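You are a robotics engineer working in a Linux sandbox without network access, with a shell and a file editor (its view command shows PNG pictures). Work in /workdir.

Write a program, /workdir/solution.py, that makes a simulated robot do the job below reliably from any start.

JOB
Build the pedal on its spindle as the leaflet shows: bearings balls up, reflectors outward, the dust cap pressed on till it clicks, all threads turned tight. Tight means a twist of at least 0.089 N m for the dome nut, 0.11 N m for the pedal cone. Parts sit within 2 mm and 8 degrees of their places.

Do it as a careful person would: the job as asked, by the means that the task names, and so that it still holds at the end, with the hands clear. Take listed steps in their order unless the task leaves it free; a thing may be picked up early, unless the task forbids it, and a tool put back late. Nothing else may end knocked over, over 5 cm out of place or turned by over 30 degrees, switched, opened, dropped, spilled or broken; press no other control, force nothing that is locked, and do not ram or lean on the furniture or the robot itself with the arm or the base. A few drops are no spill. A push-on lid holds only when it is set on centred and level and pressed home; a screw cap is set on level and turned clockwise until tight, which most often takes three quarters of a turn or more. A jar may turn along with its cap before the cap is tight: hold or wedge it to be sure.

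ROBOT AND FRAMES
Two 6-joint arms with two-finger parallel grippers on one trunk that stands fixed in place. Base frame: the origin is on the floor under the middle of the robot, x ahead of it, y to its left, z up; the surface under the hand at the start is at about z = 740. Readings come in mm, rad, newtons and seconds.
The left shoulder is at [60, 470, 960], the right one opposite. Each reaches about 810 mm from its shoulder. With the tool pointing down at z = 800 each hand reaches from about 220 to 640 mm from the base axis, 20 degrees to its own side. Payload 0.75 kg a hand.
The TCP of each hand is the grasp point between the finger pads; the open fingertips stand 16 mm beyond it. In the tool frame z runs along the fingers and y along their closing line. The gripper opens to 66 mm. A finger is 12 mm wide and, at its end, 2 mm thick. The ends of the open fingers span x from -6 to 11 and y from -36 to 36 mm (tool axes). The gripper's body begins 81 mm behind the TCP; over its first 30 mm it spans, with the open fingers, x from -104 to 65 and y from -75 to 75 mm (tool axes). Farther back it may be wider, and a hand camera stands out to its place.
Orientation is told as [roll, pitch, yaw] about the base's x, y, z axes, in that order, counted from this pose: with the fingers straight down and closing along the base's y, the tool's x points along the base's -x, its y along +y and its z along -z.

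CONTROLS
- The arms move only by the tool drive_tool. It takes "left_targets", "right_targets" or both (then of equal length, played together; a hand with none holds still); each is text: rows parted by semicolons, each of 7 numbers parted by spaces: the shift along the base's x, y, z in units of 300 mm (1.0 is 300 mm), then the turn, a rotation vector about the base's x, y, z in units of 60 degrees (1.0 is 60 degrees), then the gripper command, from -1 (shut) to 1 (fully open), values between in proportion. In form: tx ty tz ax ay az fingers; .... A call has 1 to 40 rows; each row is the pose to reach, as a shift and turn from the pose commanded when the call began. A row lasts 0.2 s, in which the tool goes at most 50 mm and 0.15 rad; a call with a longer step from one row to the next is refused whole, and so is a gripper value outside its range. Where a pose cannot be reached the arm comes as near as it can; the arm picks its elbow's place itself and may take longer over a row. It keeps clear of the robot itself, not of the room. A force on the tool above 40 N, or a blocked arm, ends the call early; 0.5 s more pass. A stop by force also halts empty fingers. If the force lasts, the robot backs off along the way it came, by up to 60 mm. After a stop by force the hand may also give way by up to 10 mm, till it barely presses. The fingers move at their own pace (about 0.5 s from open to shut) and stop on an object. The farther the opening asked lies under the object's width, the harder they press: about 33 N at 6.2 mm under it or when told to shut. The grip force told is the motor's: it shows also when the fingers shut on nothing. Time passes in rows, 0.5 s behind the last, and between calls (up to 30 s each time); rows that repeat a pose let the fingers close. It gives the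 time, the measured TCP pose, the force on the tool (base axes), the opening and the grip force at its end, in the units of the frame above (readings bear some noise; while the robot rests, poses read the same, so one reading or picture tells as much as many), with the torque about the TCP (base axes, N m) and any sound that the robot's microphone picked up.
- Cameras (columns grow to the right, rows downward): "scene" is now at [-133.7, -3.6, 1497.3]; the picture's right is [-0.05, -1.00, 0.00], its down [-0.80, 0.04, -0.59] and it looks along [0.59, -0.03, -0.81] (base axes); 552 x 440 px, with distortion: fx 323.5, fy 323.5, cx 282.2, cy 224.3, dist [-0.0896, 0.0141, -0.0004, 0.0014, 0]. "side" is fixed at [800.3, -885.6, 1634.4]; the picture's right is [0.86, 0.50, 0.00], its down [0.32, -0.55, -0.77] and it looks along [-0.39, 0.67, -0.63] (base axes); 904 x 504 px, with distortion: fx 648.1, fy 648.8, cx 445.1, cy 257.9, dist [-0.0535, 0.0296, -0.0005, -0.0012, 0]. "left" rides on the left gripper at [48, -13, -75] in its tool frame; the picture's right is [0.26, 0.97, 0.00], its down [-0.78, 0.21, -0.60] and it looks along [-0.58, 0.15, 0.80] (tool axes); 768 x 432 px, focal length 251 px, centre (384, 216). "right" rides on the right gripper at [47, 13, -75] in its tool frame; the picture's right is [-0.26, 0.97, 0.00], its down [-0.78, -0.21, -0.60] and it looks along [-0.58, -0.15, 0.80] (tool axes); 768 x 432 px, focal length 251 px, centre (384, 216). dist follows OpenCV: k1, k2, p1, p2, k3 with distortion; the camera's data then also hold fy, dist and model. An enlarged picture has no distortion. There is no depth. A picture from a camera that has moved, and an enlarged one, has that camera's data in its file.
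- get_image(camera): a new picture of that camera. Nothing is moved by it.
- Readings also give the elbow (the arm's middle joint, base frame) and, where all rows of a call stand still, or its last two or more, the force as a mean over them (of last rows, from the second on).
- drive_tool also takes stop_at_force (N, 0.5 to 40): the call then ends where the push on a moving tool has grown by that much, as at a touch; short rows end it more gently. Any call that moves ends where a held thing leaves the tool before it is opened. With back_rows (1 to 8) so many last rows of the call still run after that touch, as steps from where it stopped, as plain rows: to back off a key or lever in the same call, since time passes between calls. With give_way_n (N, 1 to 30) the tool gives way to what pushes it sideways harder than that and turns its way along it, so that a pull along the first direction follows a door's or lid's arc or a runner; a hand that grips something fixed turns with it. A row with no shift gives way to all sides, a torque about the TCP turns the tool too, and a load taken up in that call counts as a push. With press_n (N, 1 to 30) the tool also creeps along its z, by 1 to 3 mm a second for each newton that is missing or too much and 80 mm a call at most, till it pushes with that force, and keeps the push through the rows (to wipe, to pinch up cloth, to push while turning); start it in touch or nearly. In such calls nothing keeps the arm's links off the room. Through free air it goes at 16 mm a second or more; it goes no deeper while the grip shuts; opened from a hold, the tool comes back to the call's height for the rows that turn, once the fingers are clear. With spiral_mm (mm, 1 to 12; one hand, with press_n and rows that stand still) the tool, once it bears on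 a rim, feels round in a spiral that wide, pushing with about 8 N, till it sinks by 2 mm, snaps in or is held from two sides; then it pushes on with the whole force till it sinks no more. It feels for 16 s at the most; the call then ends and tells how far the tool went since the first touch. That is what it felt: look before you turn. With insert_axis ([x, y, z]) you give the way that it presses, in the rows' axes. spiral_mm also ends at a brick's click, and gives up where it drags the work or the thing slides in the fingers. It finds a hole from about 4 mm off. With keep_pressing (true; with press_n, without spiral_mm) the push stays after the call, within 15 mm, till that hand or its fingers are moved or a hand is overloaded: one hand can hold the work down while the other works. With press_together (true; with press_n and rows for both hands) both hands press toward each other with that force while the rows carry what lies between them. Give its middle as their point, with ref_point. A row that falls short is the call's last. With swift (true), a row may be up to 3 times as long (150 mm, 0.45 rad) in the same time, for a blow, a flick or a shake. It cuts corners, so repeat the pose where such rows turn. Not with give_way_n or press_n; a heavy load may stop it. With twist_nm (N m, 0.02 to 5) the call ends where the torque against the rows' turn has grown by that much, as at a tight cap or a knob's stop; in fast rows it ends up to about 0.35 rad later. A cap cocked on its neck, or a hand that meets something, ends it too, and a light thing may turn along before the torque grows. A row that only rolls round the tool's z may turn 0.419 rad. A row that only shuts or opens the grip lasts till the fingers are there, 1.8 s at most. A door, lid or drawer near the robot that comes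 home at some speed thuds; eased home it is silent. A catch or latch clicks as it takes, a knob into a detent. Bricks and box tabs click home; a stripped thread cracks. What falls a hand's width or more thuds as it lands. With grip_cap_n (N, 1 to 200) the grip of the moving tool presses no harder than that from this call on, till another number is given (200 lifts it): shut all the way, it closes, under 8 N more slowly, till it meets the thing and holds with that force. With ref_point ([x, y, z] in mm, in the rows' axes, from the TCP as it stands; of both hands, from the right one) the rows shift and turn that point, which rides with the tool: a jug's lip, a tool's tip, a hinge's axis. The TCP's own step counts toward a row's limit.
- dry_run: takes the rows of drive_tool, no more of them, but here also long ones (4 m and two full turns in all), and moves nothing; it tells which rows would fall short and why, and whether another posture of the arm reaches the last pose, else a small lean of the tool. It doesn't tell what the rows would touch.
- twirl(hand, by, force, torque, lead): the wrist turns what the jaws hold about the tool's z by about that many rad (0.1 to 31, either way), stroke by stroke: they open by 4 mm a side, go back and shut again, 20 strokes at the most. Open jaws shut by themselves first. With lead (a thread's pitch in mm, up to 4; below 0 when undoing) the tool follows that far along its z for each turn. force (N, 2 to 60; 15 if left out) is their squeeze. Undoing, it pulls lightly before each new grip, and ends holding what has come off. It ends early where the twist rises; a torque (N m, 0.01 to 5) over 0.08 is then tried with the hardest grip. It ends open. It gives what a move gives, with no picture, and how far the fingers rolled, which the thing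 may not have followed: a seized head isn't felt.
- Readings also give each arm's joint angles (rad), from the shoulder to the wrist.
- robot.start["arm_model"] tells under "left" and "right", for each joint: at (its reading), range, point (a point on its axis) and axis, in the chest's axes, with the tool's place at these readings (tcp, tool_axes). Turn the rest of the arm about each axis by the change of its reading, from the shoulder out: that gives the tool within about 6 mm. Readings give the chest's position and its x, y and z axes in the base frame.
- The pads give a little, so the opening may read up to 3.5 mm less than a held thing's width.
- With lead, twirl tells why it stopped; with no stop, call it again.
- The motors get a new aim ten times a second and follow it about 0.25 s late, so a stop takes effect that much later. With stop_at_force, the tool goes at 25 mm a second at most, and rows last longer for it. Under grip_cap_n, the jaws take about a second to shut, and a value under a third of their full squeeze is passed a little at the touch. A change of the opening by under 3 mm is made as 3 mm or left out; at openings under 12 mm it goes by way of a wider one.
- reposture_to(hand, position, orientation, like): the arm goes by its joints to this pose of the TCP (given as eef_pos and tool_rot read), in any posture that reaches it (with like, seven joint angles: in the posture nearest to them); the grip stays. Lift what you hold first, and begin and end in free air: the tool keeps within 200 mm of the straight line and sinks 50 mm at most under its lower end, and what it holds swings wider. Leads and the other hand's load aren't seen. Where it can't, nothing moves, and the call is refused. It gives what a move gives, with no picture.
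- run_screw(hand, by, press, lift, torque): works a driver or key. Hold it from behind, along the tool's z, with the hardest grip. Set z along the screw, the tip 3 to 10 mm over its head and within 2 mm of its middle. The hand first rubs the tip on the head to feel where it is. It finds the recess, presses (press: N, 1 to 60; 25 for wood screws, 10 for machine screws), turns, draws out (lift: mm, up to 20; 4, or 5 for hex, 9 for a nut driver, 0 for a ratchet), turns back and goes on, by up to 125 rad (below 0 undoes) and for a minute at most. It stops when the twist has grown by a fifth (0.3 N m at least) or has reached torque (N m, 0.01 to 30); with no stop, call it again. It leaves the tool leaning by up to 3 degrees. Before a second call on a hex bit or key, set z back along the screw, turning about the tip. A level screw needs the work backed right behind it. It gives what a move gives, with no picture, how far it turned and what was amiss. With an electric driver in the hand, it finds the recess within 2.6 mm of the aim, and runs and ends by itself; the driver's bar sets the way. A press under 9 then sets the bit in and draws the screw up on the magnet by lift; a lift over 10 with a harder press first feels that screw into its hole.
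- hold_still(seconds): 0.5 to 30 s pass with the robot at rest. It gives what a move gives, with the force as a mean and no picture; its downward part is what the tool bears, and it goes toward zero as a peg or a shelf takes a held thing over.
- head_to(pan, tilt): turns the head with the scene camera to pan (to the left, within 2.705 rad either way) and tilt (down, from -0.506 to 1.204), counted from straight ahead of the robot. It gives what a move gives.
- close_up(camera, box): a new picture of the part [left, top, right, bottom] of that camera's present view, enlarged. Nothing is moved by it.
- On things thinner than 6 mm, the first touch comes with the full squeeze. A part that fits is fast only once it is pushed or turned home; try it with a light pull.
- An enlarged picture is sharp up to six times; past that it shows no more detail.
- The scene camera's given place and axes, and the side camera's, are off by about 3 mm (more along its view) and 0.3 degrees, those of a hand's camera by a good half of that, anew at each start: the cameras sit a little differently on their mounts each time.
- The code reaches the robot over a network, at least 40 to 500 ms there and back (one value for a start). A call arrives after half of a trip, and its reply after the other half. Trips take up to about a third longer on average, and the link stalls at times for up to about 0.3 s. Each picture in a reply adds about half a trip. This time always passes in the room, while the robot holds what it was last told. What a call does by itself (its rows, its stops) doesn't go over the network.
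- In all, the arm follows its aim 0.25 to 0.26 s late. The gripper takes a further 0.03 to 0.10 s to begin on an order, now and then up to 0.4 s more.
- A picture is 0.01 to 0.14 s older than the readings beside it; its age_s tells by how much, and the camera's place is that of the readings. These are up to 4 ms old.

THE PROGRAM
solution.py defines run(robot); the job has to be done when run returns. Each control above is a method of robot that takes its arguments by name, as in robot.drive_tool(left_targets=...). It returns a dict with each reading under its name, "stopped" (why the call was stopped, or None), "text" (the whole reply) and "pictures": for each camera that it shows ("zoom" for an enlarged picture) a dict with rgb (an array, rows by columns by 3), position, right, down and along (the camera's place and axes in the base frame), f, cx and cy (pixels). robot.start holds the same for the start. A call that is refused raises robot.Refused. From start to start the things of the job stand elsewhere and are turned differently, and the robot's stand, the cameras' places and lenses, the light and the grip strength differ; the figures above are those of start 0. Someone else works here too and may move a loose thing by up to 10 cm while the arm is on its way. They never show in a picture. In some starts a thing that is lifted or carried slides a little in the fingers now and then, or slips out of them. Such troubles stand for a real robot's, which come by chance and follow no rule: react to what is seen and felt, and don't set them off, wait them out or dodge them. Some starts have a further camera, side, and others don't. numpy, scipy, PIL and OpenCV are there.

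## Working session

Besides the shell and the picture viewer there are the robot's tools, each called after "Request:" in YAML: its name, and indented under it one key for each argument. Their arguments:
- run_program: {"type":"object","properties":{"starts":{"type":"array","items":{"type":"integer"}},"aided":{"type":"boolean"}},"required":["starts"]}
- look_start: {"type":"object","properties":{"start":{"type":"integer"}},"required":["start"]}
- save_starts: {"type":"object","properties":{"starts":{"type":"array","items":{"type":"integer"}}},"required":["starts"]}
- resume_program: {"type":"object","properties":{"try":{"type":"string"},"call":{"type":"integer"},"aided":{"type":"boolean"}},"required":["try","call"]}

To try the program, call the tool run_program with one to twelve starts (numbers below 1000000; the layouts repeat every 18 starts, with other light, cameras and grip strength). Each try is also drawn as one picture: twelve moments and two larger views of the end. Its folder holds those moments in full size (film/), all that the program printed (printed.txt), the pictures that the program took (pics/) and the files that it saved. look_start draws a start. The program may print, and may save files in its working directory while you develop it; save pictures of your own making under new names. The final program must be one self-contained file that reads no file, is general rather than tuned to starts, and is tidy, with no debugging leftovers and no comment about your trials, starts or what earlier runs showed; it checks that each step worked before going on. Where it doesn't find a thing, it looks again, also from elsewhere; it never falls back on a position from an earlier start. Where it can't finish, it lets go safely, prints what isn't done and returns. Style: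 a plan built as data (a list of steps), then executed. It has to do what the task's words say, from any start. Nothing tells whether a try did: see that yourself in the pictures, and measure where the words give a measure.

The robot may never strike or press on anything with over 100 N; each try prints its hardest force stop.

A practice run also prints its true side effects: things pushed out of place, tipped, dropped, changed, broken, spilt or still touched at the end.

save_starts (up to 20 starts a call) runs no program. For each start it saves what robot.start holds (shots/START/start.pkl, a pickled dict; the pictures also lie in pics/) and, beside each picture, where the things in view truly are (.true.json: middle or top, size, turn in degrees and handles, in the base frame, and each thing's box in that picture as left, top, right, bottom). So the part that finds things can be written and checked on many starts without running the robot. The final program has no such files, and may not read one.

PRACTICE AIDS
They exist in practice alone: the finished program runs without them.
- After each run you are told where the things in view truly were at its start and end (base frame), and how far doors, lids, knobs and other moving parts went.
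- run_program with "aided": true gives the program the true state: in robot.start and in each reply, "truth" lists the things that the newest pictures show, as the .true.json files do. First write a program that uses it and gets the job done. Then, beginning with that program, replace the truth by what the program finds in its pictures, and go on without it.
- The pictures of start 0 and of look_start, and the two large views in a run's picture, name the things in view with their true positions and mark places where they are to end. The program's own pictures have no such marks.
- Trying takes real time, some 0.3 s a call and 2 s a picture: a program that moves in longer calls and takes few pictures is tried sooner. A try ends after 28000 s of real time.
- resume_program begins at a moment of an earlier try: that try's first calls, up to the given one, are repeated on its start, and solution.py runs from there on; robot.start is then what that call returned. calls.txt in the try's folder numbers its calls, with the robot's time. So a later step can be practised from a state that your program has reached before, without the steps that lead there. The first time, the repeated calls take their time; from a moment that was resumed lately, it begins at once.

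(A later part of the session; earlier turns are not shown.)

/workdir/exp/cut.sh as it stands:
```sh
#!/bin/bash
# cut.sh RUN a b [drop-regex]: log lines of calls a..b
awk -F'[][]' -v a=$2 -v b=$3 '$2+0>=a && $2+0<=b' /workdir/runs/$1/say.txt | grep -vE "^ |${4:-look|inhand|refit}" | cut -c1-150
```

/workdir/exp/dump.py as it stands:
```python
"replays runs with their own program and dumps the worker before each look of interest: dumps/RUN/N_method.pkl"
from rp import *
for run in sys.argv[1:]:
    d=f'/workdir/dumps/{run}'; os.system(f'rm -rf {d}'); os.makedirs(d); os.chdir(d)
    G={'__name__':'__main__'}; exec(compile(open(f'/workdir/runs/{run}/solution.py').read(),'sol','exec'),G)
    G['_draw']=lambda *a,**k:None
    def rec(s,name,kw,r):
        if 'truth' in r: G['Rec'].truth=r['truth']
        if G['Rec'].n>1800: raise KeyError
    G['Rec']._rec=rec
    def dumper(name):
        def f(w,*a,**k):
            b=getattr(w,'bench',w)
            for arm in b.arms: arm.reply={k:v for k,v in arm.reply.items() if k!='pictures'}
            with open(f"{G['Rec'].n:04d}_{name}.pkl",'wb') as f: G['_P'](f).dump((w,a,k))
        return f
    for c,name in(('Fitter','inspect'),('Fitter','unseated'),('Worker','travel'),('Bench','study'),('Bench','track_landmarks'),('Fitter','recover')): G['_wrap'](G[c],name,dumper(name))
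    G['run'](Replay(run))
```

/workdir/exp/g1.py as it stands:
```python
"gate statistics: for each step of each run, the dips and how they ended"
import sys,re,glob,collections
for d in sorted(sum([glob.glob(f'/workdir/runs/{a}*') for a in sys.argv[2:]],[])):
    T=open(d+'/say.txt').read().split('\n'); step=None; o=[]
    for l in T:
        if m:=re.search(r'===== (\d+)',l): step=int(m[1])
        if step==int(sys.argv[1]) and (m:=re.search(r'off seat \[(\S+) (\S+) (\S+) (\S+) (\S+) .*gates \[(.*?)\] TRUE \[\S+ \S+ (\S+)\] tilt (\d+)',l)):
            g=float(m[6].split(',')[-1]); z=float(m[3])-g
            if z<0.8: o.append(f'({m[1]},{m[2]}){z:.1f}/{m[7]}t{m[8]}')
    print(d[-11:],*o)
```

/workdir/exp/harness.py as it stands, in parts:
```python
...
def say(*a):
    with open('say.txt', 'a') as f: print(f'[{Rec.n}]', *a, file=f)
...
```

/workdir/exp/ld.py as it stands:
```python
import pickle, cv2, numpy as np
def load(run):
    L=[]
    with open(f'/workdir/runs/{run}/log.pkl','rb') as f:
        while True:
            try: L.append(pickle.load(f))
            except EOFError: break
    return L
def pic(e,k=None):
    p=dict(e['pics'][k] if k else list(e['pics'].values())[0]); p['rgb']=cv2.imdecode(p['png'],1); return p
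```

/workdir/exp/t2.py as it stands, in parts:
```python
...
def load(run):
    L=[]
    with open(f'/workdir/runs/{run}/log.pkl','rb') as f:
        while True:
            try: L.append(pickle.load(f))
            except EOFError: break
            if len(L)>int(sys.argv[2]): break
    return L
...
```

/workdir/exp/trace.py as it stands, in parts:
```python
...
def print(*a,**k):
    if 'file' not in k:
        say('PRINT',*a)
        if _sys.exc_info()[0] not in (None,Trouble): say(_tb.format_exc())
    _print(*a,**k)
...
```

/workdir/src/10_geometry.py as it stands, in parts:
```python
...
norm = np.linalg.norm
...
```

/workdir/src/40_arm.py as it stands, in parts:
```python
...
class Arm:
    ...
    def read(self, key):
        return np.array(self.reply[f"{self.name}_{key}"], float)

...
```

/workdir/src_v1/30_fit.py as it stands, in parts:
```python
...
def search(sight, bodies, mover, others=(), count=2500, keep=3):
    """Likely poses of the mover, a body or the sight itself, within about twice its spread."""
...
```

```bash
cd /workdir && cat > exp/nut3.py <<'E'
"twist sequences at the end of each thread"
import sys,re,glob
for d in sorted(sum([glob.glob(f'/workdir/runs/{a}*') for a in sys.argv[1:]],[])):
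    T=open(d+'/say.txt').read().split('\n'); o=None
    for l in T+['===== 0']:
        if m:=re.search(r'===== (\d+)',l):
            if o: print(d[-2:],*o)
            o=[f's{m[1]}'] if int(m[1]) in (13,14,16) else None; hard=0
        if o is None: continue
        if m:=re.search(r'\[(\d+)\]   fingers (\S+) -> (\S+) (\S+)N',l):
            if float(m[2])==0 and not hard: o.append(f'|{m[1]}:{float(m[4]):.0f}N')
            hard=float(m[2])==0; g=float(m[3])
        if (m:=re.search(r'roll (\S+) q6 \S+ tw (\S+) (\S+) (.*)',l)) and float(m[1])>0 and (hard or m[4]):
            o.append(('R' if float(m[1])>0.05 else '')+f'{float(m[2])*100:.0f}'+('!' if m[4] else '')+(f'g{m[3]}' if abs(float(m[3])-g)>0.7 else ''))
        if m:=re.search(r'NOTE tighten (\w)',l): o.append(m[1])
        if 'TROUBLE' in l: o.append('TROUBLE')
E
python3 exp/nut3.py 041
```

```text
54 s13 |759:32N R4 R3 R1 R4 |773:32N R3 R5 R3 R3 |789:32N R8 R4! 11 10 13 9 10 11 9 9 10 12 11 12 9 8 F |814:32N R-3! 29 27 31 T |827:32N 17 23 18 13 9 13 25 32 T
54 s14 |952:32N R3 R2 R1 R4 |962:32N R15 R4! 25 23 16 24 21 11 19 14 30 13 18 23 22 25 F |999:32N R-4! 15 17 16 20 11 33 35 T |1016:32N 17 16 19 14 21 21 18 23 19 19 19 19 24 30 F |1050:32N R-4! 20 24 17 19 23 14 19 18 23 15 23 22 20 25 F |1075:32N R-7! 21 17 23 18 19 20 29 24 25 26 28 26 23 24 F |1101:32N R1! 14 35 36 T |1117:32N 26 23 21 33 33 T
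54 s16 |1273:32N R1 R-0 R-19! 18 28 29 T |1296:31N 28 29 T
56 s13 |900:32N R5 R6 R4 R3 |911:32N R-8! 16 20 21 21 18 21 14 16 16 18 7 7 6 7 F |934:32N R-4! 23 21 28 28 T |953:32N 20 24 29 34 T
56 s14 |1057:32N R7 R6 R2 R6 |1069:32N R21 15 23 16 17 17 28 21 21 6 7 16 21 17 21 F |1094:32N R-6! 23 9 27 30 T |1109:32N 15 10 24 24 26 30 24 36 T
56 s16 |1284:27N R3 R1 R-6 R-10!g19.6 14 21 18 23 25 19 20 24 27 23 27 25 27 24 F |1316:32N R-7! 22 27 23 21 23 25 29 32 T |1333:32N 8 11 24 33 T
60 s13 |801:33N R6 R6 R9 R4 |812:33N R2 R7 R5 R8 |823:33N R12 R-2! 24 25 26 28 32 T |839:33N 17 25 27 30 T
60 s14 |940:33N R2 R10 R7 R9 |952:32N R5! 15 16 19 19 16 23 18 19 21 20 21 23 24 13 F |975:33N R4! 19 26 15 35 19 18 22 22 25 22 31 24 28 33 T |1004:33N 19 24 15 20 23 31 28 T
60 s16 |1168:32N R9 R8 R6 R24 28 21 30 23 25 26 25 27 28 29 T |1191:33N 25 13 18 13 11 12 11g19.7 17g19.7 14g19.7 26g19.7 27g19.7 29g19.7 32g19.7 T
62 s13 |735:29N R7 R6 R5 R0 |746:29N R7 R6 R16 R11 |756:29N R-1! 13 12 14 9 9 5 6 24 23 25 30 11 6 7 F |780:28N R-3! 1 8 7 22 22 25 29 27 T |801:28N 14 7 27 27 29 T
62 s14 |927:30N R5 R4 R6 R3 |938:29N R-3! 13 10 19 14 19 15 19 16 14 20 21 20 17 26 F |963:29N R-3! 13 12 9 14 15 11 12 18 14 14 14 15 19 18 F |988:29N R-1! 27 32 T |1001:29N 14 19 17 20 19 21 25 33 T
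62 s16 |1143:25N R7 R11 R8 R10 |1154:29N R9 R1 R-3! 23 27 25 27 25 27 28 24 27 27 23 25 27 32 T |1184:29N 20 10 14 6 3 10 14 15 26 24 28 30 T
63 s13 |721:33N R0 R6 R1 R1 |733:33N R-11! 10 9 8 6 8 8 8 7 5 4 4 12 3 6 F |760:33N R-4! 4 13 12 10 29 34 T |781:33N 16 21 27 31 T
63 s14 |879:33N R7 R4 R2 R6 |896:33N R-6! 16 15 12 15 17 21 14 25 19 13 20 25 20 24 F |924:32N R-7! 15 14 14 17 13 33 28 T |940:33N 19 17 23 22 31 25 T
63 s16 |1067:33N R7 R2 R7 R18g19.5 |1080:33N R-19!g19.5 21 23 26 29 22 26 27 31 T |1102:33N 23 21 26 22 29 18 27 26 34 T
64 s13 |968:22N R-1 R-1 R4 R0 |980:22N R3 R2 R4 R7 |999:22N R4 R2! 9 1 6 23 22 17 25 15 29 20 22 23 18 25 F |1028:22N R-3! 19 21 26 29 26 26 27 26 27 23g12.9 21g12.9 20g12.9 20g12.9 23g12.9 F |1055:22N R-3! 18 24 28 29 T |1070:22N 16 24 26 22 26 25 30 30 T
64 s14 |1190:22N R-1 R3 R6 R2 |1204:22N R10 R17g7.6 R-4!g0.0 F TROUBLE |1242:22N R-3! 16 16 22 16 17 18 18 14 18 17 17 18 17 18 F |1269:22N R-3! 22 19 22 21 20 19 20 18 18 21 19 20 23 18 F |1292:22N R-12! 24 19 26 23 23 24 19 26 21 22 23 21 28 25 F |1318:21N R-8! 21 19 18 23 21 18 24 20 25 24 27 27 21 27 F |1341:22N R-4! 22 24 25 27 29 26 22 25 25 26 23 22 26 33 T |1365:21N 12 21 22 20 22 22 26 28 27 22 26 24 22g12.9 24g12.9 F |1388:22N R-7! 25 29 29 T |1403:22N 16 16 26 29 30 T
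64 s16 |1555:22N R7 R2 R16 R20 27 21 19 18 25 19 21 17 19 10 19 14 12 10 F |1585:22N R-18! 23 19 25 29 28 T |1605:22N 1 6 16 16 22 26 25 32 T
67 s13 |786:27N R2 R5 R8 R9 |799:27N R4 R9 R5 R3 |812:27N R-10! 10 10 12 18 1 6 6 6 8 7 4 9 11 9 F |842:20N R-7! 7 6 8 6 9 14 7 8 12 25 16 25 22 23 F |866:20N R-0! 22 25 23 22 24 25 26 20 27 25 19 25 28 21 F |889:27N R-9! 26 29 27 T |901:27N 20 14 28 24 30 27 T
67 s14 TROUBLE |1035:28N R5 R5 R5 R2 |1049:20N R-7! 14 13 12 5 17 13 13 20 20 12 24 19 16 16 F |1073:27N R-0! 20 24 23 26 22 28 24 33 T |1092:28N 13 25 23 23 16 24 10 15 12 16 12 17 18 21 F |1117:20N R-5! 11 14 11 14 16 14 14 16 15 15 17 11 14 17 F |1143:27N R-1! 17 15 16 15 28 25 31 T |1160:20N 17 14 17 20 22 22 17 18 15 15 16 20 16 14g13.2 F |1181:27N R-7! 19 13 17 15 17 21 33 17 18 12 17 15 16g13.0 19g13.0 F |1211:27N R-4! 15 20 28 20 32 34 T |1231:20N 16 14 18 23 27 18 21 27 18 16 18 16 17 20 F |1254:20N R-8! 21 21 23 20 17 19 19 23 23 19 24 23 22 22 F |1280:28N R-4! 22 22 17 26 25 28 29 T |1306:28N 20 17 26 28 31 T
67 s16 |1417:26N R3 R8 R5 R2 |1431:27N R2 R10 R14 R-2 |1442:27N R1 R6 R8 R2 |1454:26N R1 R2 R-2 R2 |1465:26N R1 R2 R1 R6 |1477:26N R2 R1 R-1 R1 |1491:26N R5 R-1 R9 R9 TROUBLE |1632:22N R-3g19.7 R5g19.7 R15g19.7 R-1!g19.9 33 28 T |1653:27N 13 18 16 22 22 33 34 T
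70 s13 |855:30N R1 R-4 R8 R9 |865:30N R-10! 11 11 8 14 13 14 16 10 4 10 2 8 8 4 F |889:30N R-1! 22 17 18 22 22 32 23 35 T |908:30N 13 8 13 10 14 18 24 17 26 31 T
70 s14 |1030:30N R12 R2 R2 R8 |1046:30N R16 R21 19 18 22 25 18 20 15 15 2g10.6 12g10.4 -3g6.1 F |1095:30N R-1! 17 19 21 20 25 29 31 T |1115:30N 16 20 19 21 19 23 19 22 23 22 19 22 23 23 F |1141:30N R-7! 19 17 22 18 22 21 22 21 25 22 18 25 23 20 F |1173:30N R-3! 18 20 28 23 22 27 25 21 25 26 25 28 26 23 F |1203:30N R1! 29 21 24 26 23 30 26 26 29 28 T |1222:30N 13 20 22 25 29 29 T
70 s16 |1367:29N R5 R2 R-6! 24 23 26 25 21 23 26 21 26 25 29 22 21 26 F |1395:30N R0! 21 19 23 26 25 35 T |1416:30N 26 32 T
71 s13 |886:33N R5 R0 R6 R1 |897:32N R10 R-2! 9 8 4 15 22 30 30 T |917:33N 17 21 25 28 31 T
71 s14 |1038:33N R8 R5 R4 R7 |1052:33N R12 R19 29 25 29 14 14 25 29 27 T |1073:33N 18 19 21 27 29 15 20 19 30 32 T
71 s16 |1199:34N R6 R2 R3 R3 |1211:33N R3 R7 R24 23 20 24 20 22 30 31 T |1232:33N 22 19 18 16 16 12 11 5 6 -8 13 15g19.5 17g19.5 26g19.5 F |1253:33N R-24! 18 16 6 11 9 0 4 -2 10 15g19.5 29g19.5 33g19.5 T |1282:33N 6 12 13 28 35 T
```

```bash
cd /workdir/exp && cat > nut4.py <<'E'
"nut4.py RUN a b name: wrist angle, twist, true yaws"
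from dev import *
L=load(sys.argv[1]); a,b=int(sys.argv[2]),int(sys.argv[3]); o=[]
for e in L[1:]:
    if not a<=e['n']<=b or e['call']!='drive_tool': continue
    h='left' if 'left_targets' in e['kw'] else 'right'; T=e['truth']; p=np.array(e[h+'_eef_pos'])
    if e[h+'_gripper_force']<15: 
        if o: print(*o); o=[]
        continue
    t=min((t for t in T if sys.argv[4] in t['name']),key=lambda t:np.linalg.norm(t['centre']-p)); j=[u for u in T if 'spindle' in u['name']][0]; pl=[u for u in T if 'outer' in u['name']]
    if not o: o=[e['n']]; p0=p
    o.append(f"|{np.degrees(e[h+'_joint angles'][-1]):.0f} t{e[h+'_wrist_torque'][2]*100:.0f} n{t['yaw']:.0f} j{j['yaw']:.0f} d{np.linalg.norm((p-p0)[:2]):.1f}")
print(*o)
E
python3 nut4.py 041_start70 1046 1235 nut; python3 nut4.py 041_start67 812 910 nut; python3 nut4.py 041_start71 1211 1290 cone
```

```text
1046 |-151 t-2 n118 j-142 d0.0 |-62 t17 n33 j-142 d1.0 |27 t22 n-44 j-142 d2.4 |27 t2 n-44 j-142 d2.4 |28 t18 n-45 j-142 d2.6 |29 t18 n-45 j-142 d2.7 |30 t21 n-45 j-142 d3.0 |31 t25 n-46 j-142 d2.7 |32 t17 n-46 j-142 d3.3 |33 t19 n-46 j-142 d3.5 |34 t15 n-46 j-142 d3.7 |35 t15 n-46 j-142 d3.8 |37 t3 n-45 j-142 d5.9 |39 t12 n-45 j-142 d6.0 |41 t-4 n-46 j-142 d8.9
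1094 |-111 t-1 n-43 j-141 d0.0 |-111 t3 n-43 j-141 d0.1 |-107 t0 n-45 j-141 d0.5 |-107 t2 n-45 j-141 d0.4 |-106 t15 n-46 j-141 d0.4 |-105 t18 n-47 j-141 d0.4 |-104 t20 n-48 j-141 d0.4 |-103 t18 n-49 j-141 d0.5 |-103 t24 n-49 j-141 d0.5 |-102 t28 n-49 j-141 d0.5 |-101 t30 n-49 j-141 d0.5
1114 |-105 t-2 n-49 j-141 d0.0 |-105 t3 n-49 j-141 d0.3 |-103 t15 n-49 j-141 d0.4 |-102 t19 n-50 j-141 d0.4 |-101 t18 n-50 j-141 d0.4 |-100 t20 n-51 j-141 d0.4 |-99 t18 n-52 j-141 d0.4 |-98 t22 n-53 j-141 d0.4 |-97 t18 n-54 j-141 d0.4 |-96 t21 n-55 j-141 d0.5 |-96 t22 n-56 j-141 d0.5 |-95 t21 n-56 j-141 d0.5 |-94 t18 n-57 j-141 d0.5 |-93 t21 n-58 j-141 d0.5 |-92 t22 n-59 j-141 d0.5 |-92 t22 n-59 j-141 d0.5
1140 |-155 t1 n-60 j-141 d0.0 |-155 t0 n-59 j-141 d0.0 |-153 t-5 n-60 j-141 d0.3 |-153 t7 n-60 j-141 d0.5 |-151 t17 n-60 j-141 d0.3 |-151 t15 n-61 j-141 d0.2 |-149 t20 n-62 j-141 d0.1 |-148 t16 n-62 j-141 d0.1 |-147 t20 n-63 j-141 d0.1 |-147 t19 n-64 j-141 d0.1 |-146 t20 n-65 j-141 d0.1 |-145 t19 n-66 j-141 d0.1 |-144 t23 n-66 j-141 d0.1 |-144 t20 n-67 j-141 d0.1 |-143 t17 n-68 j-141 d0.1 |-142 t23 n-69 j-141 d0.1 |-141 t21 n-69 j-141 d0.1 |-140 t18 n-70 j-141 d0.1
1172 |-143 t2 n-70 j-141 d0.0 |-143 t-4 n-70 j-141 d0.1 |-141 t-2 n-71 j-141 d0.5 |-142 t-3 n-71 j-141 d0.5 |-140 t17 n-72 j-141 d0.4 |-140 t19 n-72 j-141 d0.4 |-139 t28 n-73 j-141 d0.4 |-138 t22 n-73 j-141 d0.4 |-137 t21 n-74 j-141 d0.4 |-136 t26 n-75 j-141 d0.4 |-136 t24 n-75 j-141 d0.4 |-135 t20 n-76 j-141 d0.4 |-134 t24 n-76 j-141 d0.4 |-134 t25 n-77 j-141 d0.4 |-133 t24 n-77 j-141 d0.5 |-132 t27 n-78 j-141 d0.5 |-131 t25 n-78 j-141 d0.4 |-131 t22 n-78 j-141 d0.4
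1202 |-135 t-1 n-78 j-141 d0.0 |-135 t-1 n-78 j-141 d0.2 |-132 t2 n-79 j-141 d0.4 |-133 t0 n-79 j-141 d0.3 |-132 t30 n-79 j-141 d0.1 |-131 t20 n-79 j-141 d0.2 |-131 t25 n-79 j-141 d0.1 |-130 t25 n-80 j-141 d0.1 |-129 t22 n-80 j-141 d0.2 |-128 t30 n-81 j-141 d0.2 |-128 t25 n-81 j-141 d0.2 |-127 t27 n-82 j-141 d0.5 |-126 t28 n-82 j-141 d0.4 |-125 t27 n-82 j-141 d0.4
1221 |-131 t0 n-82 j-141 d0.0 |-131 t-4 n-82 j-141 d0.2 |-130 t12 n-83 j-141 d0.3 |-128 t19 n-83 j-141 d0.4 |-128 t23 n-83 j-141 d0.2 |-127 t24 n-83 j-141 d0.3 |-126 t30 n-84 j-141 d0.1 |-125 t28 n-84 j-141 d0.3

812 |-151 t-3 n5 j-137 d0.0 |-68 t-11 n-77 j-137 d0.5 |-68 t3 n-77 j-137 d0.5 |-67 t9 n-79 j-137 d0.5 |-65 t10 n-80 j-137 d0.5 |-63 t11 n-82 j-137 d0.5 |-61 t18 n-83 j-137 d0.5 |-59 t0 n-85 j-137 d0.5 |-58 t7 n-87 j-137 d0.5 |-56 t6 n-89 j-137 d0.5 |-54 t6 n-91 j-137 d0.5 |-52 t8 n-93 j-137 d0.5 |-50 t7 n-95 j-137 d0.4 |-47 t4 n-97 j-137 d0.4 |-46 t9 n-99 j-137 d0.4 |-43 t12 n-101 j-137 d0.4 |-42 t9 n-103 j-137 d0.4
841 |-103 t-1 n-102 j-137 d0.0 |-103 t0 n-102 j-137 d0.0 |-102 t-8 n-103 j-137 d0.2 |-102 t5 n-103 j-137 d0.3 |-100 t6 n-105 j-137 d0.3 |-98 t5 n-107 j-137 d0.3 |-96 t7 n-109 j-137 d0.3 |-94 t6 n-111 j-137 d0.3 |-92 t9 n-113 j-137 d0.3 |-90 t13 n-115 j-137 d0.4 |-89 t8 n-117 j-137 d0.4 |-86 t7 n-119 j-137 d0.4 |-85 t11 n-121 j-137 d0.4 |-83 t26 n-121 j-137 d0.8 |-82 t15 n-121 j-137 d0.7 |-81 t26 n-121 j-137 d0.8 |-80 t21 n-121 j-137 d0.7 |-80 t24 n-121 j-137 d0.8
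865 |-145 t-1 n-121 j-137 d0.0 |-145 t4 n-121 j-137 d0.1 |-144 t-1 n-121 j-137 d0.6 |-144 t2 n-121 j-137 d0.4 |-142 t21 n-121 j-137 d0.6 |-142 t26 n-122 j-137 d0.6 |-141 t22 n-122 j-137 d0.6 |-141 t22 n-122 j-137 d0.6 |-140 t24 n-122 j-137 d0.6 |-139 t25 n-122 j-137 d0.6 |-139 t26 n-122 j-137 d0.6 |-138 t20 n-123 j-137 d0.4 |-137 t27 n-123 j-137 d0.5 |-136 t25 n-123 j-137 d0.5 |-136 t18 n-123 j-137 d0.5 |-134 t25 n-123 j-137 d0.5 |-134 t28 n-123 j-137 d0.8 |-133 t20 n-124 j-137 d0.7
888 |-143 t-3 n-123 j-137 d0.0 |-143 t-3 n-123 j-137 d0.0 |-136 t-10 n-129 j-137 d0.5 |-136 t-1 n-129 j-137 d0.4 |-136 t26 n-129 j-137 d0.6 |-135 t29 n-129 j-137 d0.7 |-134 t27 n-129 j-137 d0.8
900 |-137 t1 n-129 j-137 d0.0 |-137 t2 n-129 j-137 d0.1 |-136 t20 n-130 j-137 d0.1 |-135 t14 n-130 j-137 d0.1 |-134 t28 n-130 j-137 d0.1 |-133 t24 n-130 j-137 d0.2 |-133 t30 n-130 j-137 d0.1 |-132 t27 n-130 j-137 d0.1

1211 |-139 t-2 n-52 j-109 d0.0 |-50 t3 n-141 j-109 d0.9 |39 t7 n129 j-109 d1.3 |128 t23 n41 j-109 d1.0 |128 t-2 n41 j-109 d0.9 |129 t22 n40 j-109 d0.9 |129 t19 n40 j-109 d0.9 |130 t23 n39 j-109 d0.9 |131 t19 n38 j-109 d0.9 |132 t21 n37 j-109 d0.9 |132 t29 n37 j-109 d0.9 |133 t30 n37 j-109 d0.9
1231 |-105 t3 n37 j-109 d0.0 |-105 t-3 n37 j-109 d0.1 |-103 t21 n37 j-109 d0.1 |-103 t18 n37 j-109 d0.1 |-102 t17 n37 j-109 d0.1 |-100 t15 n37 j-109 d0.1 |-99 t15 n37 j-109 d0.1 |-98 t11 n37 j-109 d0.1 |-96 t10 n37 j-109 d0.0 |-94 t4 n37 j-109 d0.0 |-92 t5 n37 j-109 d0.1 |-90 t-9 n37 j-109 d0.4 |-88 t12 n37 j-109 d0.3 |-87 t14 n37 j-109 d0.3 |-85 t16 n37 j-109 d0.3 |-84 t25 n37 j-109 d0.3
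1252 |-141 t-1 n37 j-109 d0.0 |-141 t-2 n37 j-109 d0.1 |-138 t-26 n37 j-109 d0.1 |-139 t-15 n37 j-109 d0.2 |-138 t19 n37 j-109 d0.2 |-137 t16 n37 j-109 d0.1 |-135 t5 n37 j-109 d0.1 |-134 t12 n37 j-109 d0.1 |-132 t10 n37 j-109 d0.3 |-129 t-1 n37 j-109 d0.4 |-127 t5 n37 j-109 d0.4 |-125 t-3 n37 j-109 d0.4 |-123 t10 n37 j-109 d0.4 |-122 t14 n37 j-109 d0.3 |-121 t28 n37 j-109 d0.3 |-120 t32 n37 j-109 d0.3
1281 |-127 t-2 n37 j-109 d0.0 |-126 t-11 n37 j-109 d0.1 |-125 t7 n37 j-109 d0.1 |-123 t13 n37 j-109 d0.0 |-122 t11 n37 j-109 d0.2 |-120 t27 n37 j-109 d0.3 |-120 t34 n37 j-109 d0.4
```

```bash
cd /workdir && grep -n "TROUBLE" runs/041_start67/say.txt | head; exp/cut.sh 041_start67 912 950 'bands|inhand|roll|settle' | cut -c1-135 | head -40
```

```text
1010:[917] TROUBLE the dome nut is not where it was
1615:[1515] TROUBLE the cone would not turn tight
[912]   travel [300 -480 1010] miss [2 1 2 -1 0 -0] cpu 0.0
[913] ===== 14 screw on the second dome nut real 2367 cpu 73
[913] PLAN dome nut: right w13.1 pitch0 pick lean0 az-0 put lean0 az-167 at [345 12 856] final=True cost 0.3 cpu 0.0
[915]   travel [492 -251 833] miss [-1 -1 -1 -0 0 0] cpu 0.0
[917]  look mat 0.85 [-0.5 -0.0 -0.4 0.1 0.1 -0.2]
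[917]   refit dome nut 0.06 [-0.7 0.7 -0.0 0.0 -0.0 1.3]
[917]   match dome nut 0.15 [519 -230 756] tilt 90
[917] TROUBLE the dome nut is not where it was
[917] PRINT screw on the second dome nut: the dome nut is not where it was
[917] RECOVER 1 TRUE [128 -207 16] tilt 0 yaw 155
[918]   fingers 33.1 -> 33.4 0.0N [-0.2 0.5 0.1 0.1 0.1 -0.0]
[919]   travel [300 -480 1010] miss [-1 0 -0 -0 0 0] cpu 0.0
[925] TRACK [0 0 0] [0 0 0] [0 0 0] jig at [322 -9] -137 [([326.0, -12.0], -137.0)] [0.15, 0.15, 0.15, 0.17, 0.59, 0.6]
[927]   match dome nut 0.66 [448 -216 749] tilt 0
[927] PLAN dome nut: right w13.1 pitch0 pick lean0 az40 put lean0 az-167 at [345 12 856] final=True cost 0.3 cpu 0.0
[929]   travel [449 -216 833] miss [1 1 -0 0 -0 -0] cpu 0.0
[931]  look mat 0.80 [-0.2 -0.1 -0.8 0.1 0.2 -0.0]
[931]   refit dome nut 0.86 [-0.2 0.3 0.7 0.0 -0.1 7.8]
[932]   glide [2.3 -0.3 1.5 0.3 -0.3 -0.1] F [3 0 5] 21.2
[934]  look mat 0.75 [-0.2 -0.0 -0.8 -0.1 0.0 -0.1]
[934]   refit dome nut 0.82 [-0.0 0.1 0.4 0.0 -0.1 0.1]
[936]   glide [1.3 0.7 0.7 0.1 -0.3 -0.2] F [1 1 4] 21.2
[938]  look mat 0.76 [0.4 -0.5 -1.7 -0.1 0.1 -0.1]
[938]   refit dome nut 0.79 [-0.0 -0.1 -0.1 0.0 0.0 0.1]
[941]   fingers 4.1 -> 12.2 20.5N [0.0 0.0 0.0 0.0 0.0 0.0]
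[942]   glide [-1.5 -0.9 0.8 0.0 -0.0 0.1] F [-1 -1 -8] 12.2
[944]   travel [344 12 904] miss [-2 -0 0 0 0 0] cpu 0.0
[946]  look jig 0.86 [0.7 0.5 -0.4 -0.2 0.0 0.2]
[946]   refit outer plate 0.70 [-0.4 -0.3 -0.0 -0.0 -0.0 -0.8]
[946]   >> off seat [2.4 1.3 28.5 -0.3 0.0 0.6] gates [7.0] TRUE [25 22 150] tilt 0 yaw -60
[947]   glide [-0.1 0.0 -1.4 -0.1 0.1 0.2] F [14 23 -1] 12.2
```

```bash
cd /workdir && cat src/30_fit.py; cat exp/off.py
```

```text
# ---------------------------------------------------------------- fitting shapes to pictures

class Picture:
    """An undistorted picture with maps of its edges."""

    def __init__(self, data):
        self.rgb, self.f, self.centre = data["rgb"], data["f"], np.array([data["cx"], data["cy"]])
        self.size = np.array(self.rgb.shape[1::-1])
        u, _, vt = np.linalg.svd(np.array([data["right"], data["down"], data["along"]]).T)
        self.told = pose(data["position"], u @ vt)
        self.light = np.log(self.rgb.astype(np.float32) + 20)
        self.tensor = self._tensor(self.light, 1.1)
        self.responses = {}

    @staticmethod
    def _tensor(light, blur):
        smooth = cv2.GaussianBlur(light, (0, 0), blur)
        gx, gy = (cv2.Sobel(smooth, cv2.CV_32F, i, 1 - i, scale=1 / 8) for i in (1, 0))
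        return np.dstack([(gx * gx).sum(2), (gx * gy).sum(2), (gy * gy).sum(2)])

    @staticmethod
    def _strength(tensor, nx, ny):
        """The contrast of edges whose normal is near (nx, ny)."""
        across = tensor[..., 0] * nx * nx + 2 * tensor[..., 1] * nx * ny + tensor[..., 2] * ny * ny
        along = tensor[..., 0] + tensor[..., 2] - across
        return np.sqrt(np.maximum(across - 5 * along, 0))

    @cached_property
    def colours(self):
        """For each material, how well each pixel fits it, from 0 to 1; a rim of zeros is added."""
        features = self.light @ np.float32([[1 / 3, 1, 0], [1 / 3, -1, 1], [1 / 3, 0, -1]]) - np.float32([5.05, 0.15, 0.25])
        wood = features[np.all(abs(features) < (0.7, 0.15, 0.14), axis=2)]
        features -= np.median(np.vstack([wood[::9], np.zeros((500, 3))]), axis=0)
        odds = np.array([np.exp(-0.5 * np.sum(((features - m[:3]) / m[3:]) ** 2, 2)) for m in MATERIALS])
        rivals = odds[WOOD] + odds[RED] + 0.02
        return np.pad([odd / (rivals + odd * (material > RED)) for material, odd in enumerate(odds)], ((0, 0), (1, 1), (1, 1)))

    def lookup(self, maps, layers, pixels, shrink=1):
        """Values at these pixels in maps that have a rim and may be shrunken."""
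        spots = np.clip((pixels + 0.5) / shrink + 1, 0, np.array(maps.shape[:0:-1]) - 1).astype(int)
        return maps[layers, spots[..., 1], spots[..., 0]]

    def project(self, points):
        """Pixels of points in the camera's axes."""
        return self.f * points[..., :2] / np.maximum(points[..., 2:], 1e-3) + self.centre

    def ray(self, pixels):
        pixels = np.asarray(pixels, float)
        return np.concatenate([(pixels - self.centre) / self.f, np.ones(pixels.shape[:-1] + (1,))], -1)

    def shows(self, pixels, margin=3):
        return np.all((pixels > margin) & (pixels < self.size - 1 - margin), axis=-1)

    def crossings(self, pixels, normals, reach, keep=5):
        """Offsets along the normals, and clearness from 0 to 1, of the best edges near each pixel."""
        offsets = np.arange(-reach - 1, reach + 2, dtype=float)
        tangents = normals[:, ::-1] * [1, -1]
        tensor = 0
        for aside in (-2, 0, 2):
            spots = (pixels + aside * tangents)[:, None] + offsets[:, None] * normals[:, None]
            tensor = tensor + cv2.remap(self.tensor, spots.astype(np.float32), None, cv2.INTER_LINEAR) / 3
        profile = self._strength(tensor, normals[:, :1], normals[:, 1:])
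        before, here, after = profile[:, :-2], profile[:, 1:-1], profile[:, 2:]
        clear = np.where((here > before) & (here >= after), here ** 2 / (here ** 2 + 0.03 ** 2), 0)
        fine = offsets[1:-1] + np.clip(0.5 * (after - before) / np.maximum(2 * here - before - after, 1e-6), -0.5, 0.5)
        best = np.argsort(-clear * np.exp(-0.5 * (fine / reach) ** 2), axis=1)[:, :keep]
        return np.take_along_axis(fine, best, 1), np.take_along_axis(clear, best, 1)

    def response(self, shrink):
        """For eight directions, how much an edge near each pixel of a shrunken picture stands out."""
        if shrink not in self.responses:
            small = cv2.resize(self.light, None, fx=1 / shrink, fy=1 / shrink, interpolation=cv2.INTER_AREA)
            tensor, layers = self._tensor(small, 0.8), []
            for angle in np.arange(8) * np.pi / 8:
                strength = self._strength(tensor, float(np.cos(angle)), float(np.sin(angle)))
                clear = strength ** 2 / (strength ** 2 + (0.04 * shrink ** 0.5) ** 2)
                layers.append(cv2.GaussianBlur(clear, (0, 0), 0.8) - 0.5 * cv2.GaussianBlur(clear, (0, 0), 5))
            self.responses[shrink] = np.pad(layers, ((0, 0), (1, 1), (1, 1)))
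        return self.responses[shrink]

    def edginess(self, pixels, normals, shrink):
        directions = np.round(np.arctan2(normals[:, 1], normals[:, 0]) * 8 / np.pi).astype(int) % 8
        return self.lookup(self.response(shrink), directions, pixels, shrink)


@dataclass(eq=False)
class Sight:
    """Pictures taken from one camera pose, with the bodies that ride along and block the view."""
    pictures: list
    pose: np.ndarray
    spread: np.ndarray = None
    riders: list = field(default_factory=list)

    def samples(self, body, picture, others=()):
        """The body's edge samples in plain view: points, pixels, pixel normals and weights."""
        eye = self.pose[:3, 3]
        points, tangents, weights = body.shape.outline(carry(inverse(body.pose), eye))
        points, tangents = carry(body.pose, points), tangents @ body.pose[:3, :3].T
        back = inverse(self.pose)
        local = carry(back, points)
        pixels = picture.project(local)
        chosen = np.flatnonzero((weights > 0) & (local[:, 2] > 12) & picture.shows(pixels))
        chosen = chosen[~self.hidden(points[chosen], [body, *others])]
        along = picture.project(carry(back, points[chosen] + 0.1 * tangents[chosen])) - pixels[chosen]
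        weights = weights[chosen] * np.minimum(1, norm(along, axis=1) * 10 * body.shape.step / 4)
        return points[chosen], pixels[chosen], unit(along)[:, ::-1] * [1, -1], weights, chosen

    def faces(self, body, others=()):
        """The body's coloured samples in plain view, but for steel that mirrors the table: points and materials."""
        faces = body.shape.faces
        points, normals, materials = carry(body.pose, faces[:, :3]), faces[:, 3:6] @ body.pose[:3, :3].T, faces[:, 6].astype(int)
        rays = unit(self.pose[:3, 3] - points)
        facing = np.sum(rays * normals, 1)
        mirrors = (materials == STEEL) & (2 * facing * normals[:, 2] < rays[:, 2])
        chosen = (facing > 0.15) & ~mirrors & ~self.hidden(points, [body, *others])
        return points[chosen], materials[chosen]

    def pixels(self, picture, points):
        return picture.project(carry(inverse(self.pose), points))

    def likeness(self, body, others=(), weights=None):
        """How well the last picture has the body's colours, from 0 to 1; a map may weigh its pixels."""
        picture = self.pictures[-1]
        points, materials = self.faces(body, others)
        pixels = self.pixels(picture, points)
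        fits = picture.lookup(picture.colours, materials, pixels) * (1 if weights is None else picture.lookup(weights, 0, pixels))
        return fits.sum() / (picture.shows(pixels, -1).sum() + 0.5)

    def hidden(self, points, bodies):
        hidden = np.zeros(len(points), bool)
        for body in {id(b): b for b in bodies}.values():
            hidden |= body.hides(points, self.pose[:3, 3])
        local = carry(inverse(self.pose), points)
        for rider in self.riders:
            hidden |= rider.hides(local, np.zeros(3))
        return hidden

    def pixel_rates(self, picture, points):
        """How the pixels of points move as the points move: N x 2 x 3."""
        local = carry(inverse(self.pose), points)
        axes = self.pose[:3, :3].T
        return picture.f / local[:, 2, None, None] * (axes[:2] - (local[:, :2] / local[:, 2:])[:, :, None] * axes[2])

    def on_level(self, picture, pixels, z):
        """Where the pixels' rays meet the height z."""
        rays = picture.ray(pixels) @ self.pose[:3, :3].T
        return self.pose[:3, 3] + rays * ((z - self.pose[2, 3]) / np.minimum(rays[..., 2:], -1e-3))


def doubt(across, up, tilt, yaw):
    """The covariance of a pose that may be off by so many mm and degrees."""
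    return np.diag(np.maximum([across, across, up, tilt * DEG, tilt * DEG, yaw * DEG], 1e-4) ** 2)


def doubt_at(covariance, lever):
    """A pose's covariance, told for an origin that lies farther on by the lever."""
    shift = np.eye(6)
    shift[:3, 3:] = np.cross(lever, np.eye(3))
    return shift @ covariance @ shift.T


def twist_rates(rates, points, origin):
    """Extends rates by a point's shift to rates by a twist about the origin."""
    arms = (points - origin).reshape(len(points), *[1] * (rates.ndim - 2), 3)
    return np.concatenate([rates, np.cross(arms, rates)], -1)


def fit(sights, bodies, others=(), reaches=(12, 6, 3), priors=None, free=None):
    """Refines the sights and bodies that have a spread, and rates each body's support from 0 to 1.

    Returns the covariance of each of them.
    """
    free = free or [item for item in [*sights, *bodies] if item.spread is not None]
    column = {item: 6 * k for k, item in enumerate(free)}
    means = {item: (priors or {}).get(item, item.pose) for item in free}
    stiffness = block_diag(np.zeros((0, 0)), *[np.linalg.inv(item.spread) for item in free])
    everything = [*bodies, *others]
    system = stiffness
    for reach in reaches:
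        blocks = []
        for sight, (index, body) in itertools.product(sights, enumerate(bodies)):
            for picture in sight.pictures:
                points, pixels, normals, weights, _ = sight.samples(body, picture, everything)
                if len(points):
                    slopes = np.einsum("ni,nij->nj", normals, sight.pixel_rates(picture, points))
                    rows = np.zeros((len(points), len(stiffness)))
                    for item, sign in ((body, 1), (sight, -1)):
                        if item in column:
                            rows[:, column[item]:column[item] + 6] = sign * twist_rates(slopes, points, item.pose[:3, 3])
                    blocks.append((rows, weights, np.full(len(points), index), norm(slopes, axis=1), *picture.crossings(pixels, normals, reach)))
        if not blocks:
            for body in bodies:
                body.support = 0.0
            break
        rows, weights, owners, scales, offsets, clear = (np.concatenate(part) for part in zip(*blocks))
        drift = np.concatenate([difference(item.pose, means[item]) for item in free] + [np.zeros(0)])
        step = np.zeros(len(stiffness))
        for width in np.geomspace(reach / 2, max(reach / 5, 1.0), 6):
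            odds = clear * np.exp(-0.5 * ((offsets - (rows @ step)[:, None]) / width) ** 2)
            total = odds.sum(1) + 1e-9
            trust = weights * total / (total + 0.25) / (width ** 2 + (0.25 * scales) ** 2)
            system = rows.T @ (rows * trust[:, None]) + stiffness
            step = np.linalg.solve(system, rows.T @ (trust * (odds * offsets).sum(1) / total) - stiffness @ drift)
        for item, k in column.items():
            item.pose = nudged(item.pose, step[k:k + 6])
        match = (np.sqrt(clear) * np.exp(-0.5 * ((offsets - (rows @ step)[:, None]) / 1.8) ** 2)).max(1)
        for index, body in enumerate(bodies):
            mine = weights * (owners == index)
            body.support = float(mine @ match / (mine.sum() + 2))
    covariance = np.linalg.inv(system)
    return {item: covariance[k:k + 6, k:k + 6] for item, k in column.items()}


def search(sight, bodies, mover, others=(), count=2500, keep=3):
    """Likely poses of the mover, a body or the sight itself, within about twice its spread."""
    random = np.random.default_rng(0)
    origin, layers = mover.pose[:3, 3], []
    for picture in sight.pictures:
        found = [sight.samples(body, picture, [*bodies, *others])[:4] for body in bodies]
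        points, pixels, normals, weights = (np.concatenate(part) for part in zip(*found))
        if len(points) > 5:
            some = slice(None, None, 1 + len(points) // 260)
            rates = twist_rates(sight.pixel_rates(picture, points[some]), points[some], origin)
            layers.append((picture, pixels[some], rates * (-1 if mover is sight else 1), normals[some], weights[some]))
    if not layers:
        return [mover.pose]
    stiffness = np.linalg.inv(mover.spread)
    metric = sum(np.einsum("nij,nik->jk", rates, rates) / len(rates) for _, _, rates, _, _ in layers) / len(layers)
    travel = np.sqrt(np.trace(metric @ mover.spread))

    def rate(twists, shrink):
        total = -0.012 * np.sum(twists @ stiffness * twists, 1)
        for picture, pixels, rates, normals, weights in layers:
            spots = (pixels.ravel() + twists @ rates.reshape(-1, 6).T).reshape(len(twists), -1, 2)
            total = total + picture.edginess(spots, normals, shrink) @ weights / weights.sum() / len(layers)
        return total

    def distinct(twists, scores, number, apart):
        chosen = []
        for k in np.argsort(-scores)[:400]:
            if all((twists[k] - c) @ metric @ (twists[k] - c) > apart ** 2 for c in chosen):
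                chosen.append(twists[k])
                if len(chosen) == number:
                    break
        return np.array(chosen)

    shrink = 4 if travel > 30 else 2
    twists = 1.15 * random.normal(size=(count, 6)) @ np.linalg.cholesky(mover.spread).T
    twists[0] = 0
    for width in (2.5, 1.5, 0.9):
        seeds = distinct(twists, rate(twists, shrink), 12, 2.5 * shrink)
        jitter = np.linalg.cholesky(np.linalg.inv(metric / (0.6 * width * shrink) ** 2 + 4 * stiffness))
        twists = np.vstack([seeds, np.repeat(seeds, count // 30, 0) + random.normal(size=(len(seeds) * (count // 30), 6)) @ jitter.T])
    return [nudged(mover.pose, t) for t in distinct(twists, rate(twists, 2), keep, 2.5 * shrink)]


def settle_on(sight, bodies, mover, others=(), keep=3):
    """Puts the mover at the best of its likely poses, and tells the bodies' support there."""
    start, tried = mover.pose, []
    for candidate in search(sight, bodies, mover, others, keep=keep):
        mover.pose = candidate
        fit([sight], bodies, others, (8, 4, 3), {mover: start}, [mover])
        drift = difference(mover.pose, start)
        supports = [body.support for body in bodies]
        tried.append((np.mean(supports) - 0.003 * drift @ np.linalg.solve(mover.spread, drift), mover.pose, supports))
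    _, mover.pose, supports = max(tried, key=lambda outcome: outcome[0])
    for body, support in zip(bodies, supports):
        body.support = support
    return np.mean(supports)


"offline access to the dumps with the current src"
import sys; sys.path.insert(0,'/workdir/exp')
exec(open('/workdir/exp/dev.py').read())
from rp import Replay
K6=np.array([1,1,1,57.3,57.3,57.3])
_OBJ={n:v for n,v in list(globals().items()) if isinstance(v,Kind)}; _OBJ.update({n+'.s':v.shape for n,v in list(_OBJ.items())}); _OBJ.update({f'mat{i}':k[0] for i,k in enumerate(KIT)})
_R={}
def undump(path):
    if not path.startswith('/'): path='/workdir/dumps/'+path
    run=path.split('/')[-2]; n=int(os.path.basename(path)[:4])
    if run not in _R: _R.clear(); _R[run]=Replay(run)
    robot=_R[run]; robot.n=n
    class U(pickle.Unpickler):
        def persistent_load(s,n): return robot if n=='robot' else _OBJ.get(n) or globals()[n]
    w,a,k=U(open(path,'rb')).load()
    return w,a,k,robot
def truth(robot,word,n=None):
    n=n or robot.n
    for m in range(n,-1,-1):
        t=[t for t in robot.L.get(m,{}).get('truth',[]) if word in t['name']]
        if t: return m,t
```

```bash
cd /workdir/exp && (nohup python3 dump.py 041_start69 041_start68 041_start66 > /tmp/d1.log 2>&1 &) ; (nohup python3 dump.py 041_start70 041_start64 041_start62 > /tmp/d2.log 2>&1 &); grep -n "^def \|^class \|^[A-Z_]* = " ../src/10_geometry.py; sed -n '/^class Body/,$p' ../src/20_shape.py
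```

```text
20:UP = np.array([0.0, 0.0, 1.0])
21:TOOL_DOWN = np.diag([-1.0, 1.0, -1.0])
22:DEG = np.pi / 180
26:def unit(v):
30:def turn(vector):
34:def turn_vector(matrix):
38:def rx(a):
43:def ry(a):
48:def rz(a):
53:def pose(place=(0, 0, 0), axes=None):
61:def upright(x, y, z, yaw=0.0):
65:def inverse(frame):
69:def carry(frame, points):
74:def nudged(frame, twist):
79:def shifted(frame, shift):
83:def raised(frame, height):
87:def difference(frame, origin):
92:def yaw_of(frame):
96:def tilt_of(frame):
100:def wrap(angle, period=2 * np.pi):
104:def heading(angle):
108:def tool_axes(azimuth, lean=0.0):
113:def around(point, radius):
117:def box(length, width, height):
122:def swung(frame, axis, direction):
class Body:
    """A shape at a pose. A body with a spread, the covariance of its pose, is free in a fit."""
    shape: Shape
    pose: np.ndarray
    spread: np.ndarray = None
    name: str = ""
    support: float = 0.0

    def moved(self, frame=None, spread=None):
        return Body(self.shape, self.pose if frame is None else frame, spread, self.name, self.support)

    def hides(self, points, eye):
        back = inverse(self.pose)
        return self.shape.hides(carry(back, points), carry(back, eye))

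    def gap(self, points):
        return self.shape.gap(carry(inverse(self.pose), points))

    @property
    def cloud(self):
        return carry(self.pose, self.shape.cloud)

    @property
    def corners(self):
        return carry(self.pose, self.shape.corners)

    @property
    def middle(self):
        return carry(self.pose, self.shape.bounds[0])

    def surroundings(self, margin):
        return np.vstack([self.corners + way for way in around((0, 0, 0), margin)])

    @property
    def place(self):
        return self.pose[:3, 3]
```

```bash
cd /workdir/exp && for s in 2 3 15; do echo step $s; python3 g1.py $s 041 2>&1 | cut -c10-200; done; cd ..; exp/cut.sh 041_start70 150 222 'bands|inhand|look|refit' | cut -c1-125 | head -70
```

```text
step 2
54 (-0.2,-0.1)-6.3/109t1
56 (0.0,-0.1)-4.0/111t1
60 (0.0,0.6)-1.2/114t1 (-0.3,0.2)-4.8/111t1
62 (-0.3,-0.6)-3.8/112t1
63 (-0.4,-0.6)-4.6/111t1
64 (0.3,0.3)-1.6/114t6
66 (-0.3,-0.0)-1.0/114t1 (-0.0,0.5)-0.6/115t2 (-0.0,0.6)-1.5/114t9 (-0.3,-0.0)-1.3/114t7
67 (-0.5,-0.3)-4.0/111t1
68 (-0.6,-0.3)-5.3/110t1
69 (0.7,0.0)-1.3/114t1 (0.7,0.0)-1.4/114t2
70 (-0.4,-0.3)-5.4/110t1
71 (-0.2,-0.6)-3.7/111t1
step 3
54 (0.2,0.7)-2.5/115t2 (0.8,1.6)-3.6/117t9 (0.7,1.3)-2.4/117t4
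56 (-0.5,-0.4)-1.7/116t1
60 (-0.2,0.5)-2.2/115t1 (0.2,0.2)-1.8/116t6 (1.1,1.5)0.2/118t1 (0.6,1.1)-2.2/116t7 (0.4,0.6)0.5/118t1
62 (0.3,0.4)-3.2/114t2 (0.4,0.2)-9.9/108t2 (0.4,0.2)-11.3/107t2 (0.2,0.1)-11.2/107t1 (0.1,0.0)-9.2/109t1 (0.4,0.3)-9.9/108t1 (0.3,0.3)-9.3/109t1
63 (-0.6,0.2)-1.8/115t1 (0.4,-0.1)-2.2/115t2 (-0.2,0.6)-1.8/116t1 (0.2,0.3)-2.3/115t0 (0.0,0.3)-3.4/114t1 (0.5,0.7)-4.2/114t1
64 (-0.3,0.2)-2.0/115t1 (0.2,0.4)-2.9/114t1 (1.3,1.8)-7.1/114t2 (0.9,1.0)-6.1/114t3
66
67 (0.1,0.3)-3.1/114t2 (0.8,1.0)-5.8/114t5 (1.6,2.6)0.3/120t3 (1.1,1.3)-1.2/119t7
68 (-0.4,-0.5)-1.6/115t1 (-0.1,-0.7)-1.5/116t1 (-0.3,-0.4)-1.7/115t1 (0.1,-0.8)-1.3/116t2
69 (0.1,-0.2)-1.5/116t1 (0.5,0.2)-1.3/116t2 (0.2,-0.0)-1.3/116t1 (-0.7,1.0)-1.1/116t2
70 (0.2,0.1)-2.0/115t1 (-0.0,-0.3)-2.0/115t0 (-0.4,-0.3)-1.9/116t1 (0.6,-0.2)-2.2/115t0
71 (0.3,0.5)-1.8/115t1 (-0.0,-0.7)-1.6/116t1
step 15
54
56
60
62
63
64
66
67
68
69
70
71
[151]   >> off seat [0.6 1.0 80.1 0.3 0.2 -0.1] gates [92.1, 77.1] TRUE [1 1 120] tilt 1 yaw 60
[151]   settle 0 [-0.3 -0.5 0.0 0.0 -0.4 0.1]
[155]   >> off seat [0.2 0.1 75.1 -0.3 0.6 -0.1] gates [92.1, 77.1] TRUE [0 0 115] tilt 1 yaw 60
[156]   glide [-0.4 -0.0 -3.0 -0.3 0.2 -0.1] F [3 3 -6] 19.8
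[170]   settle 14 [-0.1 0.7 -0.4 0.3 0.0 -0.0]
[172]   >> off seat [0.3 -0.3 80.6 0.1 -0.2 0.1] gates [92.1, 77.1] TRUE [0 -1 121] tilt 0 yaw 60
[173]   settle 1 [-0.2 0.1 -0.5 0.1 0.0 -0.0]
[175]   >> off seat [0.3 0.2 80.6 0.2 -0.2 0.1] gates [92.1, 77.1] TRUE [0 0 121] tilt 1 yaw 60
[175]   settle 0 [-0.2 0.1 -0.5 0.1 0.0 -0.1]
[179]   >> off seat [-0.0 -0.3 75.1 -0.1 0.2 0.1] gates [92.1, 77.1] TRUE [0 0 115] tilt 0 yaw 60
[180]   glide [-0.2 0.3 0.8 0.2 -0.3 -0.1] F [-0 -0 -8] 19.8
[184]   settle 4 [-0.2 0.0 0.1 0.3 -0.5 -0.2]
[186]   >> off seat [0.6 0.5 79.8 -0.0 0.3 0.2] gates [92.1, 77.1] TRUE [1 0 120] tilt 0 yaw 60
[188]   settle 2 [0.4 0.0 1.6 0.4 -0.4 -0.2]
[190]   >> off seat [-0.3 0.4 78.6 -0.1 0.3 0.2] gates [92.1, 77.1] TRUE [0 0 119] tilt 0 yaw 60
[190]   settle 0 [0.5 0.2 1.5 0.4 -0.5 -0.2]
[194]   >> off seat [-0.4 -0.3 75.2 -0.4 0.6 0.2] gates [92.1, 77.1] TRUE [0 0 116] tilt 1 yaw 60
[195]   glide [0.2 0.4 1.4 0.3 -0.3 -0.1] F [0 -0 -7] 19.8
[198]   settle 3 [-0.2 -0.3 -0.1 -0.2 0.0 0.0]
[200]   >> off seat [0.9 0.7 79.9 0.2 -0.2 0.0] gates [92.1, 77.1] TRUE [1 1 120] tilt 1 yaw 60
[203]   settle 3 [-0.0 0.4 0.5 0.2 -0.1 -0.0]
[205]   >> off seat [0.7 -0.0 79.7 0.4 -0.3 0.0] gates [92.1, 77.1] TRUE [1 0 120] tilt 1 yaw 60
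[205]   settle 0 [0.1 0.3 0.4 -0.1 0.1 -0.0]
[209]   >> off seat [0.6 -0.2 74.9 0.3 0.0 -0.0] gates [92.1, 77.1] TRUE [1 0 115] tilt 0 yaw 60
[210]   glide [-0.7 -0.1 -7.4 -0.6 0.3 0.2] F [4 5 16] 19.8 push 2 z 106.0
[211]   glide [0.2 0.2 -1.7 0.1 -0.1 -0.1] F [6 9 -5] 19.8
[213]   >> off seat [0.8 0.5 82.2 0.6 3.1 -0.1] gates [92.1, 77.1] TRUE [1 0 123] tilt 5 yaw 61
[214]   glide [-0.3 0.2 -3.2 -0.4 0.2 0.1] F [10 15 2] 19.8 push 2 z 107.6
[215]   glide [-0.7 -0.2 -8.4 -0.6 0.4 -0.2] F [-5 -10 14] 19.6 push 2 z 104.9
[216]   glide [-0.2 0.1 -2.4 0.0 0.0 -0.1] F [6 11 -4] 19.6
[218]   >> off seat [0.8 0.4 81.8 0.2 0.1 0.3] gates [92.1, 77.1] TRUE [1 0 123] tilt 2 yaw 62
[219]   glide [-0.7 -0.1 -2.0 -0.2 0.0 -0.2] F [5 7 14] 19.6 push 2 z 104.3
[220]   glide [-0.8 -0.5 -9.6 -0.5 0.2 0.1] F [1 -0 17] 19.6 push 2 z 102.9
[221]   glide [0.2 0.3 0.6 0.0 -0.1 -0.0] F [-0 -1 -8] 16.9
```

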